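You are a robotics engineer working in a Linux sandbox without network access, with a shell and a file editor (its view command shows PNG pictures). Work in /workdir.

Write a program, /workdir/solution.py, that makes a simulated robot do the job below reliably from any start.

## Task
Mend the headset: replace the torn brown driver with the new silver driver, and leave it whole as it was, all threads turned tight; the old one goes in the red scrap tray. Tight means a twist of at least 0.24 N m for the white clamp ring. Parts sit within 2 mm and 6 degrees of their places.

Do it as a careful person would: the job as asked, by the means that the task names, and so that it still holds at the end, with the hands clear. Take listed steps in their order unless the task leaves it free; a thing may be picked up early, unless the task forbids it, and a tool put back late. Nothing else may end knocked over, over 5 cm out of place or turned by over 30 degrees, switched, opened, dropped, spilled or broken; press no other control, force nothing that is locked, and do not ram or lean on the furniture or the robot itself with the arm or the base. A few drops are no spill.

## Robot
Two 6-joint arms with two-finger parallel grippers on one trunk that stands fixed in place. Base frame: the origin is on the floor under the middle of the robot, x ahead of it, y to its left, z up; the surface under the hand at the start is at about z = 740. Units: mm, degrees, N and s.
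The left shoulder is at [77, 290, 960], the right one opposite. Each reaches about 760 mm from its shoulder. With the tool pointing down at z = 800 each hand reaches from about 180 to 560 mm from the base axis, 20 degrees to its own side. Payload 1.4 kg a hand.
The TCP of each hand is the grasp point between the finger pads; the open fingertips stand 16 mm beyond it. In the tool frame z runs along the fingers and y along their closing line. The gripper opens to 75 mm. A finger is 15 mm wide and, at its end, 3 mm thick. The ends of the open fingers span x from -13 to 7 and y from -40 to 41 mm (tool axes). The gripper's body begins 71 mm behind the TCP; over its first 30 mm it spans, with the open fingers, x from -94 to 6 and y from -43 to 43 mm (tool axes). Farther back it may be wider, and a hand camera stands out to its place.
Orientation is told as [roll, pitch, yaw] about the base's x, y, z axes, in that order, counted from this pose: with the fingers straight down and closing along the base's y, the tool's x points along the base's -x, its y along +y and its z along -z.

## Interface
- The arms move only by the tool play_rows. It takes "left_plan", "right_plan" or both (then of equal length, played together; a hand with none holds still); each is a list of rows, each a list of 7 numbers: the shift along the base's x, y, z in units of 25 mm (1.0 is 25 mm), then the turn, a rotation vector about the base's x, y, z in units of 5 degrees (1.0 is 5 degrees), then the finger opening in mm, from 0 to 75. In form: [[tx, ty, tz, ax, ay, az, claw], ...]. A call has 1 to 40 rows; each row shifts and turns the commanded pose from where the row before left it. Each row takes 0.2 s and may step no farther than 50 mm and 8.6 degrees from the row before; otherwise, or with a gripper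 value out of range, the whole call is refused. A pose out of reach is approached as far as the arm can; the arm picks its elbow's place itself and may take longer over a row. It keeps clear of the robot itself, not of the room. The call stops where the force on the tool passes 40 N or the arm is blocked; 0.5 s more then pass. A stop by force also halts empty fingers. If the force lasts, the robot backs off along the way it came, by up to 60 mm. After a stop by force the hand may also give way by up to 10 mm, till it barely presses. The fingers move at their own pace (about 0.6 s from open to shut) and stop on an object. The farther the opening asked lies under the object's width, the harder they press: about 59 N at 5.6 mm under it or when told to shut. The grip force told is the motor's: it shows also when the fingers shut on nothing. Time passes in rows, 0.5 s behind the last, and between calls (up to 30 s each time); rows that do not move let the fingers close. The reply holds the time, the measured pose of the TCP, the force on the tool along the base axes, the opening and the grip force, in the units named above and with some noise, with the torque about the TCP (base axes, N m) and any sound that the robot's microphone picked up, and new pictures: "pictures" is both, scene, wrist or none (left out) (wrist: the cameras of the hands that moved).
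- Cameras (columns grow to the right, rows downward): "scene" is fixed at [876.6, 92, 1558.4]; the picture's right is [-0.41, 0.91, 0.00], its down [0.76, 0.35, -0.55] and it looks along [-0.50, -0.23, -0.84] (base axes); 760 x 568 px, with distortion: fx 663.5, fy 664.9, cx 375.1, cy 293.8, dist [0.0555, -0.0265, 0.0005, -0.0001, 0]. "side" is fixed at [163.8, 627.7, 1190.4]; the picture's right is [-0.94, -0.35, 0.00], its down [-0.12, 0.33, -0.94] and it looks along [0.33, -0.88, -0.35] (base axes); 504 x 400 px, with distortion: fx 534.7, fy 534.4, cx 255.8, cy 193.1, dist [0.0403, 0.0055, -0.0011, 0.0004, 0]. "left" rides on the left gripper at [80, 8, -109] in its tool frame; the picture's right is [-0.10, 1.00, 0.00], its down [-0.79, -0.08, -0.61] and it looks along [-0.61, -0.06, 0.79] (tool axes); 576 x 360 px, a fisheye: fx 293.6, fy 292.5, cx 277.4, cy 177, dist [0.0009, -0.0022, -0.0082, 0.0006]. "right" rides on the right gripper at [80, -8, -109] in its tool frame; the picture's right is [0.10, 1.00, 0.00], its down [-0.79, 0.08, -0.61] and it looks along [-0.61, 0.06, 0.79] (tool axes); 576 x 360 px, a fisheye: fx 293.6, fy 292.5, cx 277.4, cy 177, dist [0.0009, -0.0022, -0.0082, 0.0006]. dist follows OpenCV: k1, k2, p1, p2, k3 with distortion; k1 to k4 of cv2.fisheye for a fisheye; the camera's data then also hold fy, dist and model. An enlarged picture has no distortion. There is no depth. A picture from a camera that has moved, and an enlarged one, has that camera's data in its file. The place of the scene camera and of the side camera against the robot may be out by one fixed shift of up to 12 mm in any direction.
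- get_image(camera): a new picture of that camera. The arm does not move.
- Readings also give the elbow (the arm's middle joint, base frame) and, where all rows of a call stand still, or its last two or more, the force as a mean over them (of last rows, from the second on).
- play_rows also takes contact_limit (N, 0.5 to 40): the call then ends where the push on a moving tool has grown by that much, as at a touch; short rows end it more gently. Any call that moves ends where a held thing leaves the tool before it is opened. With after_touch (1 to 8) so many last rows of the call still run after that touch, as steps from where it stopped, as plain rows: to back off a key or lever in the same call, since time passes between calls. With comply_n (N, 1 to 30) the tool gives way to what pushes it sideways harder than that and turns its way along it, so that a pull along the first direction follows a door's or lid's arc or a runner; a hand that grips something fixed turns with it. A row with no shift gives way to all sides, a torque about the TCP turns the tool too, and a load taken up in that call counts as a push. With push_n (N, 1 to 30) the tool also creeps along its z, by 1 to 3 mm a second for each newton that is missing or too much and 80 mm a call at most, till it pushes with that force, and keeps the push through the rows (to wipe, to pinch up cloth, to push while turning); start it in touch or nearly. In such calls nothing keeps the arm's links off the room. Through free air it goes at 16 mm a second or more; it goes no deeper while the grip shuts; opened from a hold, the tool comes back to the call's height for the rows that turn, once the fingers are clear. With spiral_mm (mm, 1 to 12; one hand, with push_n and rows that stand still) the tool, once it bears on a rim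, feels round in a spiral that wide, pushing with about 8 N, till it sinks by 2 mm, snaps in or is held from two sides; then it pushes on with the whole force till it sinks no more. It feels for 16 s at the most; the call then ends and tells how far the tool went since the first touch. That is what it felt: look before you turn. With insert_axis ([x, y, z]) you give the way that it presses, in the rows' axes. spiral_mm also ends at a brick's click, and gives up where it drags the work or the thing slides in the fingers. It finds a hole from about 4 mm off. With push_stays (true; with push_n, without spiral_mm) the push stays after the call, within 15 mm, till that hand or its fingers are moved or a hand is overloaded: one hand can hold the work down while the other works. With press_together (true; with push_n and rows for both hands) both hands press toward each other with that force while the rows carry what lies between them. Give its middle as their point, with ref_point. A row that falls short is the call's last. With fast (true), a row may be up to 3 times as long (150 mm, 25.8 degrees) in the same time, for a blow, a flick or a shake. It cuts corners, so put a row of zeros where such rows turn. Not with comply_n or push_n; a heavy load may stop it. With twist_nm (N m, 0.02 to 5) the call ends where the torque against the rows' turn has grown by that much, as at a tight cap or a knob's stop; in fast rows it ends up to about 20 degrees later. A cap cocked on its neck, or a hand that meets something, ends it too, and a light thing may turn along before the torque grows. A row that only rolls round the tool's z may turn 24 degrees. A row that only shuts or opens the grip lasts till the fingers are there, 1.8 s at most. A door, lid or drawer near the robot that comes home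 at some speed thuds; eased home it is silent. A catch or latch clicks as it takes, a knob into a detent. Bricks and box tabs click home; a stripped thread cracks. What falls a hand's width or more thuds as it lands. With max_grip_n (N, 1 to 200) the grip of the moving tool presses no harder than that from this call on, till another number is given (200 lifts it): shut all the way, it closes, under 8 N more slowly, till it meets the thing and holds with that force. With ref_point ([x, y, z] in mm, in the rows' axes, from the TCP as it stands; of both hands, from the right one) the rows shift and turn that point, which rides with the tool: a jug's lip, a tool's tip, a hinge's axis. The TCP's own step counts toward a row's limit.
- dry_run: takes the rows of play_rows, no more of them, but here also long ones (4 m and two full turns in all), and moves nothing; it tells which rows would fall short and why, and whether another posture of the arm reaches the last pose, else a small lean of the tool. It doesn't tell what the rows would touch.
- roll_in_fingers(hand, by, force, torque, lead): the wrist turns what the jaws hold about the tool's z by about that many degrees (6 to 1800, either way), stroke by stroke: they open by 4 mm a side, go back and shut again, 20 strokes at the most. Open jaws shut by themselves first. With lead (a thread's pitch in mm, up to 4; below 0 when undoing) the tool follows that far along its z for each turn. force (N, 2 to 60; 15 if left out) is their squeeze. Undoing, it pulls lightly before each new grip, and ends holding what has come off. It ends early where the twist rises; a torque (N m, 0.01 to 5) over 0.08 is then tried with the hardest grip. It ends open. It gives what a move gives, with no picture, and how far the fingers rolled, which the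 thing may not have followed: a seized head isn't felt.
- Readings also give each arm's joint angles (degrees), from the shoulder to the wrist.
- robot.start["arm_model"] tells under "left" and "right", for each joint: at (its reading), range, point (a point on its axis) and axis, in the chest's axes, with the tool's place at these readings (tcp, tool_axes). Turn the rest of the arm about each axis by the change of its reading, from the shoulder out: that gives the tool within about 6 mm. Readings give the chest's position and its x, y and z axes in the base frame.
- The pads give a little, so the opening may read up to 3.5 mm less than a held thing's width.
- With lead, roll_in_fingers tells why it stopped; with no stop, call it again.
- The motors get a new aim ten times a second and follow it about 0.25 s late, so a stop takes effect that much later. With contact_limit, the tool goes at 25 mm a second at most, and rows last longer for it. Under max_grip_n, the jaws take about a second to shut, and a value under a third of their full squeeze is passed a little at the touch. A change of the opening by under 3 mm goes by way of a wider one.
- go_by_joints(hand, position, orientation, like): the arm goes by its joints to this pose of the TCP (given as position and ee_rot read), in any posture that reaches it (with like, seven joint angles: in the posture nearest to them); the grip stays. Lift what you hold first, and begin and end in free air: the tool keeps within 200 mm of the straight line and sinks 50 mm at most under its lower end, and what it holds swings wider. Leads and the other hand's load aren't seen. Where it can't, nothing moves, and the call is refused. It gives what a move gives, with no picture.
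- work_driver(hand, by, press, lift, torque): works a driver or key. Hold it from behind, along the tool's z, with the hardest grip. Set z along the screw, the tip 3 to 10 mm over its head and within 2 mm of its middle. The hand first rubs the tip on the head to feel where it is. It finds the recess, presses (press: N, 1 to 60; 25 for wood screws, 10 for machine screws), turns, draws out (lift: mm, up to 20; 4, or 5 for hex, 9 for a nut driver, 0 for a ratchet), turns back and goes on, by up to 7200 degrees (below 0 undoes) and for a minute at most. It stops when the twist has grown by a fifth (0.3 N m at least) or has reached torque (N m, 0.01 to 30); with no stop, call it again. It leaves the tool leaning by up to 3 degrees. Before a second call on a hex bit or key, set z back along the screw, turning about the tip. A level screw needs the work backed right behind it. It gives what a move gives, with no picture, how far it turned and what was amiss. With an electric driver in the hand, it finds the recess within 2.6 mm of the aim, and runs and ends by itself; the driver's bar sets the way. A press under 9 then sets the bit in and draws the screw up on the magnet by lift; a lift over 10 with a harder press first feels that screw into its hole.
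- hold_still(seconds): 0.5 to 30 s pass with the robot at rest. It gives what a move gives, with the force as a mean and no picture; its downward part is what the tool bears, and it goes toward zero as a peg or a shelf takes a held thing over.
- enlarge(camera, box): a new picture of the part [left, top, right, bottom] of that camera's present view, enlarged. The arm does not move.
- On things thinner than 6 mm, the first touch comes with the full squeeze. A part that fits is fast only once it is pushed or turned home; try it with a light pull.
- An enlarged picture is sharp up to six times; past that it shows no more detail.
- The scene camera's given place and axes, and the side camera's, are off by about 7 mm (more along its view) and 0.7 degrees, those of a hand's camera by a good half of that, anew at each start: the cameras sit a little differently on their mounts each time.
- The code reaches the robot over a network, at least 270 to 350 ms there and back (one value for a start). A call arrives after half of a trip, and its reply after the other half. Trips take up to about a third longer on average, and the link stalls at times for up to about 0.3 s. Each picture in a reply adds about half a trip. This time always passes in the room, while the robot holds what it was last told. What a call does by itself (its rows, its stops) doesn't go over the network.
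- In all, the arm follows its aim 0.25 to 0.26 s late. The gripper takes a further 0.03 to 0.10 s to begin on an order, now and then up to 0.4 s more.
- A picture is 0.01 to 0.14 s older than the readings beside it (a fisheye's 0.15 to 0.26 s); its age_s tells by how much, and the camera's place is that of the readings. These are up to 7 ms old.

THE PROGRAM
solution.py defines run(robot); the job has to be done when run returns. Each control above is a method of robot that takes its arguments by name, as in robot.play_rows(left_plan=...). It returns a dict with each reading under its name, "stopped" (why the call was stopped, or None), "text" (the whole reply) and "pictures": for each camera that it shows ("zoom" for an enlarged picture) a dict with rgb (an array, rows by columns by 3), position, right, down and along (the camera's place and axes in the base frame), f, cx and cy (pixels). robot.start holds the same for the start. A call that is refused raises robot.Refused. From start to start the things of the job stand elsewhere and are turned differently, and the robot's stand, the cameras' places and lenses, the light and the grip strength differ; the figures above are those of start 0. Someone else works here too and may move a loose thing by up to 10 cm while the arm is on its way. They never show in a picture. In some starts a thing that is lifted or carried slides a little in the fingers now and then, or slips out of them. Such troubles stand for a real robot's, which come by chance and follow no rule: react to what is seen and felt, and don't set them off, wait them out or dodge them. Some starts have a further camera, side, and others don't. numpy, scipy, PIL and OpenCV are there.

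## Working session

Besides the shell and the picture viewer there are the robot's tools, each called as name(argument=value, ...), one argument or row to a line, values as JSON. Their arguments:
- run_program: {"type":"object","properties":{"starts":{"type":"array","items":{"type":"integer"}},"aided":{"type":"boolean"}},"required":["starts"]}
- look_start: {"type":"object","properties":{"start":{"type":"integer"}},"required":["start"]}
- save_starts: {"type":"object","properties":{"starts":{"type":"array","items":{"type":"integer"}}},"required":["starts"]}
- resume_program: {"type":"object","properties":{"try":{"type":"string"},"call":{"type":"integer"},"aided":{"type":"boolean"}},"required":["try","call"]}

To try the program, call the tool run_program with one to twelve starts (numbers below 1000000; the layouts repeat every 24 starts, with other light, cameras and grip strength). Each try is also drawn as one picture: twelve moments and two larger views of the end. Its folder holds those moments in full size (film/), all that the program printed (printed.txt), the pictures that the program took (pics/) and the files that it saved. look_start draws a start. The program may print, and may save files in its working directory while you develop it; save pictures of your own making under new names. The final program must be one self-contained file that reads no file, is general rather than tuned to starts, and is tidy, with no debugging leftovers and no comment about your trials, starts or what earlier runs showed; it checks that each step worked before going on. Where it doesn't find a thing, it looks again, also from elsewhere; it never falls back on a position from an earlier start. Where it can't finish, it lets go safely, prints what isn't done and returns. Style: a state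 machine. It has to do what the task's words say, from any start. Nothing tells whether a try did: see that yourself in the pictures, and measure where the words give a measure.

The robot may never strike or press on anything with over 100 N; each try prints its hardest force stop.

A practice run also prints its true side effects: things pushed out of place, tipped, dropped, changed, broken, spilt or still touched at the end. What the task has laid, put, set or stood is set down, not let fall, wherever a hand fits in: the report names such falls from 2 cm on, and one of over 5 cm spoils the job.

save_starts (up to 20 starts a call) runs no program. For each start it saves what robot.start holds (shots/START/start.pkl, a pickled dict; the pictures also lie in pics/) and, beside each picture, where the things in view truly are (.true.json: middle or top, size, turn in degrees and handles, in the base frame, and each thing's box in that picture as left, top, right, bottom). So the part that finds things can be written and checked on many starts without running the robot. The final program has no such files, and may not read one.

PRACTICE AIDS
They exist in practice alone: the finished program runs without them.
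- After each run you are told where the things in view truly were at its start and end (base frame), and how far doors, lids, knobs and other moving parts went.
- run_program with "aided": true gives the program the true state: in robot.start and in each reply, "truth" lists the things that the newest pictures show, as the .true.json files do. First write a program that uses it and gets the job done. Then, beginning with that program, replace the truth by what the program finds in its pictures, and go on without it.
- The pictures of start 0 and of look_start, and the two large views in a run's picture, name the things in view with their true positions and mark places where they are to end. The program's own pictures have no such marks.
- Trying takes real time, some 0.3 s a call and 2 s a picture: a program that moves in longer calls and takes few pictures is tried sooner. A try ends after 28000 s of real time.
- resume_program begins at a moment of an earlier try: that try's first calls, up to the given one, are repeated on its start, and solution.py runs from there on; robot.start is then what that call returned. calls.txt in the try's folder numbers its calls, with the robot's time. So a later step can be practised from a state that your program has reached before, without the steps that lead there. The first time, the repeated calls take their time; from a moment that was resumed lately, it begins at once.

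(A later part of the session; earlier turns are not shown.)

run_program(
  starts=[49,50,54,56,58,59,60,61,63,65,66,69],
  aided=true,
)

```text
start 49: the program ran to its end; ended at 2137 s after 808 calls; force stops 0; side effects: none; picture: runs/045_start49/film.png
truly, at the start (base frame, mm): new silver driver middle [484.0, -186.0, 760.0], turned 64.0 degrees; copper grille middle [497.0, 95.0, 789.0], turned -90.0 degrees; white clamp ring middle [497.0, 95.0, 787.0], turned -90.0 degrees; grey ear pad middle [497.0, 95.0, 793.0], turned -90.0 degrees; torn brown driver middle [497.0, 95.0, 783.0], turned -90.0 degrees; scrap top [395.0, -215.0, 756.0], turned -90.0 degrees; red scrap tray middle [395.0, -215.0, 763.0], turned -90.0 degrees; teal work board middle [435.0, 65.0, 756.0], turned -90.0 degrees; one-ear headset middle [437.0, 98.0, 768.0], turned -90.0 degrees
truly, at the end (base frame, mm): new silver driver middle [484.0, -186.0, 760.0], turned 64.0 degrees; copper grille middle [494.0, 269.0, 755.0], turned -66.0 degrees; white clamp ring middle [383.0, 285.0, 760.0], turned 3.0 degrees; grey ear pad middle [357.0, 181.0, 767.0], turned -84.0 degrees; torn brown driver middle [430.0, 56.0, 760.0], turned -37.0 degrees; scrap top [395.0, -215.0, 756.0], turned -90.0 degrees; red scrap tray middle [395.0, -215.0, 763.0], turned -90.0 degrees; one-ear headset middle [439.0, 96.0, 768.0], turned -90.0 degrees; teal work board middle [435.0, 65.0, 756.0], turned -90.0 degrees
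get bearings
loosen pad
take pad off
unscrew ring
take ring off
take grille off
take old driver out
  INJECTED drop of torn driver in row 2/7 at call 339
  setback: injected
recover
  setback: the torn driver is not to be seen
recover
  setback: the torn driver is not to be seen
recover
  setback: the torn driver is not to be seen
recover
  setback: the torn driver is not to be seen
recover
  setback: the torn driver is not to be seen
recover
  setback: the torn driver is not to be seen
recover
  setback: the torn driver is not to be seen
recover
  setback: the torn driver is not to be seen
recover
  setback: the torn driver is not to be seen
recover
  setback: the torn driver is not to be seen
Giving up at: recover
Not done: take the torn driver out; put the torn driver in the tray; fit the new driver; fit the grille; tighten the clamp ring; fit the ear pad

start 50: the program ran to its end; ended at 922 s after 456 calls; force stops 0; side effects: none; picture: runs/045_start50/film.png
truly, at the start (base frame, mm): new silver driver middle [624.0, -74.0, 760.0], turned 151.0 degrees; copper grille middle [426.0, 136.0, 789.0], turned -45.0 degrees; white clamp ring middle [426.0, 136.0, 787.0], turned -45.0 degrees; grey ear pad middle [426.0, 136.0, 793.0], turned -45.0 degrees; torn brown driver middle [426.0, 136.0, 783.0], turned -45.0 degrees; scrap top [573.0, -156.0, 756.0], turned -45.0 degrees; one-ear headset middle [382.0, 95.0, 768.0], turned -45.0 degrees; teal work board middle [403.0, 71.0, 756.0], turned -45.0 degrees; red scrap tray middle [573.0, -156.0, 763.0], turned -45.0 degrees; headset leaflet middle [720.0, 227.0, 873.0], turned -36.0 degrees
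truly, at the end (base frame, mm): new silver driver middle [624.0, -74.0, 760.0], turned 151.0 degrees; copper grille middle [336.0, 239.0, 766.0], turned -50.0 degrees; white clamp ring middle [329.0, 263.0, 760.0], turned 45.0 degrees; grey ear pad middle [267.0, 98.0, 767.0], turned -61.0 degrees; torn brown driver middle [425.0, 136.0, 783.0], turned -42.0 degrees; scrap top [573.0, -156.0, 756.0], turned -45.0 degrees; one-ear headset middle [381.0, 94.0, 768.0], turned -44.0 degrees; teal work board middle [403.0, 71.0, 756.0], turned -45.0 degrees; red scrap tray middle [573.0, -156.0, 763.0], turned -45.0 degrees
get bearings
loosen pad
take pad off
unscrew ring
take ring off
take grille off
  INJECTED drop of grille in row 5/13 at call 289
  setback: injected
recover
  INJECTED drop of grille in row 4/13 at call 326
  setback: injected
recover
  setback: the left arm was stopped: out of reach
recover
  setback: the left arm was stopped: out of reach
recover
  setback: the left arm was stopped: out of reach
recover
  setback: the left arm was stopped: out of reach
recover
  setback: the left arm was stopped: out of reach
recover
  setback: the left arm was stopped: out of reach
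recover
  setback: the left arm was stopped: out of reach
recover
  setback: the left arm was stopped: out of reach
recover
  setback: the left arm was stopped: out of reach
Giving up at: recover
Not done: take the torn driver out; put the torn driver in the tray; fit the new driver; fit the grille; tighten the clamp ring; fit the ear pad

start 54: the program ran to its end; ended at 3374 s after 1509 calls; force stops 0; side effects: none; picture: runs/045_start54/film.png
truly, at the start (base frame, mm): new silver driver middle [502.0, -94.0, 760.0], turned 55.0 degrees; copper grille middle [497.0, 195.0, 789.0], turned -90.0 degrees; white clamp ring middle [497.0, 195.0, 787.0], turned -90.0 degrees; grey ear pad middle [497.0, 195.0, 793.0], turned -90.0 degrees; torn brown driver middle [497.0, 195.0, 783.0], turned -90.0 degrees; scrap top [395.0, -115.0, 756.0], turned -90.0 degrees; red scrap tray middle [395.0, -115.0, 763.0], turned -90.0 degrees; teal work board middle [435.0, 165.0, 756.0], turned -90.0 degrees; one-ear headset middle [437.0, 198.0, 768.0], turned -90.0 degrees
truly, at the end (base frame, mm): new silver driver middle [495.0, 195.0, 783.0], turned 166.0 degrees; copper grille middle [496.0, 297.0, 763.0], turned -77.0 degrees; white clamp ring middle [374.0, 377.0, 760.0], turned 14.0 degrees; grey ear pad middle [368.0, 271.0, 767.0], turned -8.0 degrees; torn brown driver middle [397.0, -117.0, 764.0], turned -141.0 degrees; scrap top [395.0, -115.0, 756.0], turned -90.0 degrees; red scrap tray middle [395.0, -115.0, 763.0], turned -90.0 degrees; one-ear headset middle [435.0, 197.0, 768.0], turned -90.0 degrees; teal work board middle [435.0, 165.0, 756.0], turned -90.0 degrees
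get bearings
loosen pad
take pad off
  INJECTED drop of ear pad in row 6/10 at call 78
  setback: injected
recover
take pad off
unscrew ring
take ring off
take grille off
take old driver out
scrap old driver
  INJECTED drop of torn driver in row 2/10 at call 430
  setback: injected
recover
scrap old driver
check tray
fit new driver
  setback: the fingers sit too deep or too high on the driver
recover
fit new driver
  setback: the fingers sit too deep or too high on the driver
recover
fit new driver
  setback: the fingers sit too deep or too high on the driver
recover
fit new driver
  INJECTED drop of new driver in row 6/11 at call 658
  setback: injected
recover
fit new driver
  setback: the new driver sat 1.8 mm and 0.2 degrees off its seat
recover
fit new driver
  INJECTED drop of new driver in row 5/14 at call 810
  setback: injected
recover
fit new driver
fit grille
  INJECTED drop of grille in row 4/10 at call 917
  setback: injected
recover
  setback: the grille is not to be seen
recover
  setback: the grille is not to be seen
recover
  setback: the grille is not to be seen
recover
  setback: the grille is not to be seen
recover
  setback: the grille is not to be seen
recover
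  setback: the grille is not to be seen
recover
  setback: the grille is not to be seen
recover
  setback: the grille is not to be seen
recover
  setback: the grille is not to be seen
recover
  setback: the grille is not to be seen
Giving up at: recover
Not done: fit the grille; tighten the clamp ring; fit the ear pad

start 56: the program ran to its end; ended at 1977 s after 1078 calls; force stops 0; side effects: none; picture: runs/045_start56/film.png
truly, at the start (base frame, mm): new silver driver middle [425.0, -32.0, 760.0], turned 88.0 degrees; copper grille middle [447.0, 145.0, 789.0], turned -90.0 degrees; white clamp ring middle [447.0, 145.0, 787.0], turned -90.0 degrees; grey ear pad middle [447.0, 145.0, 793.0], turned -90.0 degrees; torn brown driver middle [447.0, 145.0, 783.0], turned -90.0 degrees; scrap top [345.0, -165.0, 756.0], turned -90.0 degrees; red scrap tray middle [345.0, -165.0, 763.0], turned -90.0 degrees; one-ear headset middle [387.0, 147.0, 768.0], turned -90.0 degrees; teal work board middle [385.0, 115.0, 756.0], turned -90.0 degrees
truly, at the end (base frame, mm): new silver driver middle [447.0, 144.0, 783.0], turned 74.0 degrees; copper grille middle [446.0, 144.0, 789.0], turned -96.0 degrees; white clamp ring middle [447.0, 144.0, 786.0], turned -65.0 degrees; grey ear pad middle [447.0, 144.0, 793.0], turned -74.0 degrees; torn brown driver middle [347.0, -167.0, 764.0], turned -132.0 degrees; scrap top [345.0, -165.0, 756.0], turned -90.0 degrees; red scrap tray middle [345.0, -165.0, 763.0], turned -90.0 degrees; one-ear headset middle [387.0, 148.0, 768.0], turned -91.0 degrees; teal work board middle [385.0, 115.0, 756.0], turned -90.0 degrees
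get bearings
loosen pad
take pad off
  INJECTED drop of ear pad in row 1/10 at call 71
  setback: injected
recover
take pad off
unscrew ring
take ring off
take grille off
take old driver out
scrap old driver
check tray
fit new driver
  INJECTED drop of new driver in row 2/10 at call 470
  setback: injected
recover
  setback: the new driver is not where it seemed to be
recover
  setback: the new driver is not where it seemed to be
recover
  setback: the new driver is not where it seemed to be
recover
  setback: the new driver is not where it seemed to be
recover
  setback: the fingers do not get round the new driver
recover
fit new driver
fit grille
set ring on
tighten ring
fit pad
The headset is mended.

start 58: the program ran to its end; ended at 3251 s after 909 calls; force stops 0; side effects: none; picture: runs/045_start58/film.png
truly, at the start (base frame, mm): new silver driver middle [492.0, -159.0, 760.0], turned -33.0 degrees; copper grille middle [497.0, 145.0, 789.0], turned -90.0 degrees; white clamp ring middle [497.0, 145.0, 787.0], turned -90.0 degrees; grey ear pad middle [497.0, 145.0, 793.0], turned -90.0 degrees; torn brown driver middle [497.0, 145.0, 783.0], turned -90.0 degrees; scrap top [395.0, -165.0, 756.0], turned -90.0 degrees; red scrap tray middle [395.0, -165.0, 763.0], turned -90.0 degrees; one-ear headset middle [437.0, 147.0, 768.0], turned -90.0 degrees; teal work board middle [435.0, 115.0, 756.0], turned -90.0 degrees
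truly, at the end (base frame, mm): new silver driver middle [492.0, -159.0, 760.0], turned -33.0 degrees; copper grille middle [497.0, 144.0, 789.0], turned -90.0 degrees; white clamp ring middle [428.0, 207.0, 760.0], turned 129.0 degrees; grey ear pad middle [358.0, 231.0, 767.0], turned -85.0 degrees; torn brown driver middle [498.0, 144.0, 783.0], turned -91.0 degrees; scrap top [395.0, -165.0, 756.0], turned -90.0 degrees; red scrap tray middle [395.0, -165.0, 763.0], turned -90.0 degrees; one-ear headset middle [438.0, 146.0, 768.0], turned -90.0 degrees; teal work board middle [435.0, 115.0, 756.0], turned -90.0 degrees
get bearings
loosen pad
take pad off
unscrew ring
take ring off
  INJECTED drop of clamp ring in row 2/13 at call 238
  setback: injected
recover
  setback: the clamp ring is not where it seemed to be
recover
  setback: the clamp ring is not to be seen
recover
  setback: the clamp ring is not where it seemed to be
recover
  setback: the clamp ring is not to be seen
recover
  setback: the clamp ring is not to be seen
recover
  setback: the clamp ring is not to be seen
recover
  setback: the clamp ring is not to be seen
recover
  setback: the clamp ring is not to be seen
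recover
  setback: the clamp ring is not to be seen
recover
  setback: the clamp ring is not to be seen
Giving up at: recover
Not done: take the torn driver out; put the torn driver in the tray; fit the new driver; fit the grille; tighten the clamp ring; fit the ear pad

start 59: the program ran to its end; ended at 2204 s after 819 calls; force stops 0; side effects: none; picture: runs/045_start59/film.png
truly, at the start (base frame, mm): new silver driver middle [528.0, -135.0, 760.0], turned 113.0 degrees; copper grille middle [447.0, 145.0, 789.0], turned -90.0 degrees; white clamp ring middle [447.0, 145.0, 787.0], turned -90.0 degrees; grey ear pad middle [447.0, 145.0, 793.0], turned -90.0 degrees; torn brown driver middle [447.0, 145.0, 783.0], turned -90.0 degrees; scrap top [345.0, -165.0, 756.0], turned -90.0 degrees; one-ear headset middle [387.0, 147.0, 768.0], turned -90.0 degrees; teal work board middle [385.0, 115.0, 756.0], turned -90.0 degrees; red scrap tray middle [345.0, -165.0, 763.0], turned -90.0 degrees; headset leaflet middle [678.0, 164.0, 873.0], turned -90.0 degrees
truly, at the end (base frame, mm): new silver driver middle [528.0, -135.0, 760.0], turned 113.0 degrees; copper grille middle [451.0, 311.0, 755.0], turned -64.0 degrees; white clamp ring middle [340.0, 335.0, 760.0], turned 10.0 degrees; grey ear pad middle [318.0, 229.0, 767.0], turned -74.0 degrees; torn brown driver middle [390.0, 101.0, 760.0], turned -9.0 degrees; scrap top [345.0, -165.0, 756.0], turned -90.0 degrees; red scrap tray middle [345.0, -165.0, 763.0], turned -90.0 degrees; one-ear headset middle [385.0, 147.0, 768.0], turned -89.0 degrees; teal work board middle [385.0, 115.0, 756.0], turned -90.0 degrees
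get bearings
loosen pad
take pad off
  INJECTED drop of ear pad in row 1/10 at call 73
  setback: injected
recover
take pad off
unscrew ring
take ring off
take grille off
take old driver out
  INJECTED drop of torn driver in row 3/7 at call 389
  setback: injected
recover
  setback: the torn driver is not to be seen
recover
  setback: the torn driver is not to be seen
recover
  setback: the torn driver is not to be seen
recover
  setback: the torn driver is not to be seen
recover
  setback: the torn driver is not to be seen
recover
  setback: the torn driver is not to be seen
recover
  setback: the torn driver is not to be seen
recover
  setback: the torn driver is not to be seen
recover
  setback: the torn driver is not to be seen
recover
  setback: the torn driver is not to be seen
Giving up at: recover
Not done: take the torn driver out; put the torn driver in the tray; fit the new driver; fit the grille; tighten the clamp ring; fit the ear pad

start 60: the program ran to its end; ended at 1862 s after 1219 calls; force stops 0; side effects: none; picture: runs/045_start60/film.png
truly, at the start (base frame, mm): new silver driver middle [532.0, -95.0, 760.0], turned 175.0 degrees; copper grille middle [547.0, 145.0, 789.0], turned -90.0 degrees; white clamp ring middle [547.0, 145.0, 787.0], turned -90.0 degrees; grey ear pad middle [547.0, 145.0, 793.0], turned -90.0 degrees; torn brown driver middle [547.0, 145.0, 783.0], turned -90.0 degrees; scrap top [445.0, -165.0, 756.0], turned -90.0 degrees; red scrap tray middle [445.0, -165.0, 763.0], turned -90.0 degrees; one-ear headset middle [487.0, 148.0, 768.0], turned -90.0 degrees; teal work board middle [485.0, 115.0, 756.0], turned -90.0 degrees
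truly, at the end (base frame, mm): new silver driver middle [549.0, 143.0, 783.0], turned -138.0 degrees; copper grille middle [548.0, 143.0, 789.0], turned -155.0 degrees; white clamp ring middle [549.0, 143.0, 786.0], turned 82.0 degrees; grey ear pad middle [549.0, 143.0, 793.0], turned -90.0 degrees; torn brown driver middle [447.0, -166.0, 764.0], turned -139.0 degrees; scrap top [445.0, -165.0, 756.0], turned -90.0 degrees; red scrap tray middle [445.0, -165.0, 763.0], turned -90.0 degrees; one-ear headset middle [489.0, 148.0, 768.0], turned -92.0 degrees; teal work board middle [485.0, 115.0, 756.0], turned -90.0 degrees
get bearings
loosen pad
take pad off
unscrew ring
take ring off
  INJECTED drop of clamp ring in row 1/12 at call 309
  setback: injected
recover
take ring off
take grille off
  setback: the fingers read 46.3 mm on the grille
recover
take grille off
  INJECTED drop of grille in row 6/10 at call 425
  setback: injected
recover
  INJECTED drop of grille in row 3/9 at call 493
  setback: injected
recover
take grille off
take old driver out
scrap old driver
check tray
fit new driver
fit grille
set ring on
  INJECTED drop of clamp ring in row 4/12 at call 802
  setback: injected
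recover
set ring on
tighten ring
fit pad
The headset is mended.

start 61: the program ran to its end; ended at 1593 s after 752 calls; force stops 0; side effects: none; picture: runs/045_start61/film.png
truly, at the start (base frame, mm): new silver driver middle [580.0, -118.0, 760.0], turned 116.0 degrees; copper grille middle [497.0, 145.0, 789.0], turned -90.0 degrees; white clamp ring middle [497.0, 145.0, 787.0], turned -90.0 degrees; grey ear pad middle [497.0, 145.0, 793.0], turned -90.0 degrees; torn brown driver middle [497.0, 145.0, 783.0], turned -90.0 degrees; scrap top [429.0, -83.0, 756.0], turned 81.0 degrees; red scrap tray middle [429.0, -83.0, 763.0], turned 81.0 degrees; one-ear headset middle [437.0, 148.0, 768.0], turned -90.0 degrees; teal work board middle [435.0, 115.0, 756.0], turned -90.0 degrees
truly, at the end (base frame, mm): new silver driver middle [580.0, -118.0, 760.0], turned 116.0 degrees; copper grille middle [474.0, 210.0, 765.0], turned -100.0 degrees; white clamp ring middle [383.0, 327.0, 760.0], turned 5.0 degrees; grey ear pad middle [334.0, 238.0, 767.0], turned -6.0 degrees; torn brown driver middle [495.0, 145.0, 783.0], turned -83.0 degrees; scrap top [429.0, -83.0, 756.0], turned 81.0 degrees; red scrap tray middle [429.0, -83.0, 763.0], turned 81.0 degrees; one-ear headset middle [435.0, 147.0, 768.0], turned -89.0 degrees; teal work board middle [435.0, 115.0, 756.0], turned -90.0 degrees
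get bearings
loosen pad
take pad off
  INJECTED drop of ear pad in row 6/10 at call 76
  setback: injected
recover
  INJECTED drop of ear pad in row 0/13 at call 116
  setback: injected
recover
take pad off
unscrew ring
take ring off
take grille off
  INJECTED drop of grille in row 1/10 at call 358
  setback: injected
recover
  INJECTED drop of grille in row 2/10 at call 406
  setback: injected
recover
  setback: the grille is not where it seemed to be
recover
  setback: the grille is not where it seemed to be
recover
  setback: the grille is not where it seemed to be
recover
  setback: the grille is not where it seemed to be
recover
  setback: the grille is not where it seemed to be
recover
  setback: the grille is not where it seemed to be
recover
  setback: the grille has moved in the fingers
recover
  setback: the grille is not where it seemed to be
recover
  setback: the grille is not where it seemed to be
Giving up at: recover
Not done: take the torn driver out; put the torn driver in the tray; fit the new driver; fit the grille; tighten the clamp ring; fit the ear pad

start 63: the program ran to its end; ended at 2147 s after 801 calls; force stops 0; side effects: none; picture: runs/045_start63/film.png
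truly, at the start (base frame, mm): new silver driver middle [506.0, -218.0, 760.0], turned 143.0 degrees; copper grille middle [497.0, 45.0, 789.0], turned -90.0 degrees; white clamp ring middle [497.0, 45.0, 787.0], turned -90.0 degrees; grey ear pad middle [497.0, 45.0, 793.0], turned -90.0 degrees; torn brown driver middle [497.0, 45.0, 783.0], turned -90.0 degrees; scrap top [395.0, -265.0, 756.0], turned -90.0 degrees; red scrap tray middle [395.0, -265.0, 763.0], turned -90.0 degrees; one-ear headset middle [437.0, 47.0, 768.0], turned -90.0 degrees; teal work board middle [435.0, 15.0, 756.0], turned -90.0 degrees
truly, at the end (base frame, mm): new silver driver middle [506.0, -218.0, 760.0], turned 143.0 degrees; copper grille middle [494.0, 219.0, 755.0], turned -67.0 degrees; white clamp ring middle [383.0, 235.0, 760.0], turned 4.0 degrees; grey ear pad middle [359.0, 131.0, 767.0], turned -90.0 degrees; torn brown driver middle [402.0, -7.0, 760.0], turned -28.0 degrees; scrap top [395.0, -265.0, 756.0], turned -90.0 degrees; red scrap tray middle [395.0, -265.0, 763.0], turned -90.0 degrees; one-ear headset middle [436.0, 47.0, 768.0], turned -89.0 degrees; teal work board middle [435.0, 15.0, 756.0], turned -90.0 degrees
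get bearings
loosen pad
take pad off
unscrew ring
take ring off
take grille off
take old driver out
  INJECTED drop of torn driver in row 3/7 at call 342
  setback: injected
recover
  setback: the torn driver is not to be seen
recover
  setback: the torn driver is not to be seen
recover
  setback: the torn driver is not to be seen
recover
  setback: the torn driver is not to be seen
recover
  setback: the torn driver is not to be seen
recover
  setback: the torn driver is not to be seen
recover
  setback: the torn driver is not to be seen
recover
  setback: the torn driver is not to be seen
recover
  setback: the torn driver is not to be seen
recover
  setback: the torn driver is not to be seen
Giving up at: recover
Not done: take the torn driver out; put the torn driver in the tray; fit the new driver; fit the grille; tighten the clamp ring; fit the ear pad

start 65: the program ran to its end; ended at 1115 s after 584 calls; force stops 0; side effects: none; picture: runs/045_start65/film.png
truly, at the start (base frame, mm): new silver driver middle [403.0, -109.0, 760.0], turned -160.0 degrees; copper grille middle [447.0, 95.0, 789.0], turned -90.0 degrees; white clamp ring middle [447.0, 95.0, 787.0], turned -90.0 degrees; grey ear pad middle [447.0, 95.0, 793.0], turned -90.0 degrees; torn brown driver middle [447.0, 95.0, 783.0], turned -90.0 degrees; scrap top [345.0, -215.0, 756.0], turned -90.0 degrees; red scrap tray middle [345.0, -215.0, 763.0], turned -90.0 degrees; one-ear headset middle [387.0, 98.0, 768.0], turned -90.0 degrees; teal work board middle [385.0, 65.0, 756.0], turned -90.0 degrees
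truly, at the end (base frame, mm): new silver driver middle [403.0, -109.0, 760.0], turned -160.0 degrees; copper grille middle [423.0, 160.0, 765.0], turned -103.0 degrees; white clamp ring middle [338.0, 284.0, 760.0], turned 5.0 degrees; grey ear pad middle [309.0, 180.0, 767.0], turned -81.0 degrees; torn brown driver middle [446.0, 95.0, 783.0], turned -88.0 degrees; scrap top [345.0, -215.0, 756.0], turned -90.0 degrees; red scrap tray middle [345.0, -215.0, 763.0], turned -90.0 degrees; one-ear headset middle [386.0, 97.0, 768.0], turned -90.0 degrees; teal work board middle [385.0, 65.0, 756.0], turned -90.0 degrees
get bearings
loosen pad
take pad off
unscrew ring
take ring off
take grille off
  setback: the fingers read 46.3 mm on the grille
recover
take grille off
  INJECTED drop of grille in row 2/10 at call 322
  setback: injected
recover
  setback: the grille is not where it seemed to be
recover
  setback: the grille is not where it seemed to be
recover
  setback: the grille is not where it seemed to be
recover
  setback: the grille is not where it seemed to be
recover
  setback: the grille is not where it seemed to be
recover
  setback: the grille is not where it seemed to be
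recover
  setback: the grille is not where it seemed to be
recover
  setback: the grille is not where it seemed to be
recover
  setback: the grille is not where it seemed to be
recover
  setback: the grille is not where it seemed to be
Giving up at: recover
Not done: take the torn driver out; put the torn driver in the tray; fit the new driver; fit the grille; tighten the clamp ring; fit the ear pad

start 66: the program ran to its end; ended at 1980 s after 1220 calls; force stops 0; side effects: none; picture: runs/045_start66/film.png
truly, at the start (base frame, mm): new silver driver middle [500.0, -106.0, 760.0], turned -35.0 degrees; copper grille middle [547.0, 95.0, 789.0], turned -90.0 degrees; white clamp ring middle [547.0, 95.0, 787.0], turned -90.0 degrees; grey ear pad middle [547.0, 95.0, 793.0], turned -90.0 degrees; torn brown driver middle [547.0, 95.0, 783.0], turned -90.0 degrees; scrap top [445.0, -215.0, 756.0], turned -90.0 degrees; red scrap tray middle [445.0, -215.0, 763.0], turned -90.0 degrees; one-ear headset middle [487.0, 97.0, 768.0], turned -90.0 degrees; teal work board middle [485.0, 65.0, 756.0], turned -90.0 degrees
truly, at the end (base frame, mm): new silver driver middle [547.0, 95.0, 783.0], turned -8.0 degrees; copper grille middle [546.0, 95.0, 789.0], turned -97.0 degrees; white clamp ring middle [547.0, 95.0, 786.0], turned -69.0 degrees; grey ear pad middle [547.0, 95.0, 793.0], turned -85.0 degrees; torn brown driver middle [447.0, -215.0, 764.0], turned 137.0 degrees; scrap top [445.0, -215.0, 756.0], turned -90.0 degrees; red scrap tray middle [445.0, -215.0, 763.0], turned -90.0 degrees; one-ear headset middle [487.0, 98.0, 768.0], turned -91.0 degrees; teal work board middle [485.0, 65.0, 756.0], turned -90.0 degrees
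get bearings
loosen pad
take pad off
  INJECTED drop of ear pad in row 1/10 at call 77
  setback: injected
recover
  setback: the left arm was stopped: out of reach
recover
  setback: the ear pad is not where it seemed to be
recover
take pad off
unscrew ring
take ring off
take grille off
take old driver out
scrap old driver
  INJECTED drop of torn driver in row 4/13 at call 555
  setback: injected
recover
scrap old driver
  INJECTED drop of torn driver in row 3/9 at call 607
  setback: injected
recover
scrap old driver
check tray
fit new driver
  INJECTED drop of new driver in row 4/8 at call 714
  setback: injected
recover
fit new driver
fit grille
set ring on
tighten ring
fit pad
The headset is mended.

start 69: the program ran to its end; ended at 1461 s after 972 calls; force stops 0; side effects: none; picture: runs/045_start69/film.png
truly, at the start (base frame, mm): new silver driver middle [574.0, -55.0, 760.0], turned 161.0 degrees; copper grille middle [497.0, 145.0, 789.0], turned -90.0 degrees; white clamp ring middle [497.0, 145.0, 787.0], turned -90.0 degrees; grey ear pad middle [497.0, 145.0, 793.0], turned -90.0 degrees; torn brown driver middle [497.0, 145.0, 783.0], turned -90.0 degrees; scrap top [395.0, -165.0, 756.0], turned -90.0 degrees; red scrap tray middle [395.0, -165.0, 763.0], turned -90.0 degrees; one-ear headset middle [437.0, 147.0, 768.0], turned -90.0 degrees; teal work board middle [435.0, 115.0, 756.0], turned -90.0 degrees
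truly, at the end (base frame, mm): new silver driver middle [497.0, 144.0, 783.0], turned -176.0 degrees; copper grille middle [497.0, 144.0, 789.0], turned -94.0 degrees; white clamp ring middle [497.0, 144.0, 786.0], turned -45.0 degrees; grey ear pad middle [497.0, 144.0, 793.0], turned -91.0 degrees; torn brown driver middle [398.0, -167.0, 764.0], turned -143.0 degrees; scrap top [395.0, -165.0, 756.0], turned -90.0 degrees; red scrap tray middle [395.0, -165.0, 763.0], turned -90.0 degrees; one-ear headset middle [438.0, 148.0, 768.0], turned -91.0 degrees; teal work board middle [435.0, 115.0, 756.0], turned -90.0 degrees
get bearings
loosen pad
take pad off
unscrew ring
take ring off
take grille off
take old driver out
scrap old driver
check tray
fit new driver
  INJECTED drop of new driver in row 6/13 at call 491
  setback: injected
recover
fit new driver
fit grille
set ring on
  INJECTED drop of clamp ring in row 1/13 at call 666
  setback: injected
recover
set ring on
tighten ring
fit pad
The headset is mended.
```

```bash
cd /workdir; ls; ls runs | tail -20; wc -l dev/src/*.py; cat solution.py
```

```text
dev
pics
runs
shots
solution.py
start0
043_start37
043_start38
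043_start40
043_start43
043_start44
043_start46
043_start47
044_start32
045_start49
045_start50
045_start54
045_start56
045_start58
045_start59
045_start60
045_start61
045_start63
045_start65
045_start66
045_start69
  351 dev/src/a_base.py
  370 dev/src/b_hand.py
  345 dev/src/c_parts.py
  887 dev/src/d_job.py
 1953 total
import sys; sys.path.insert(0,'/workdir/dev')
import sol,dbg
dbg.inject(sol,0.35)
def run(robot): dbg.main(sol,robot)
```

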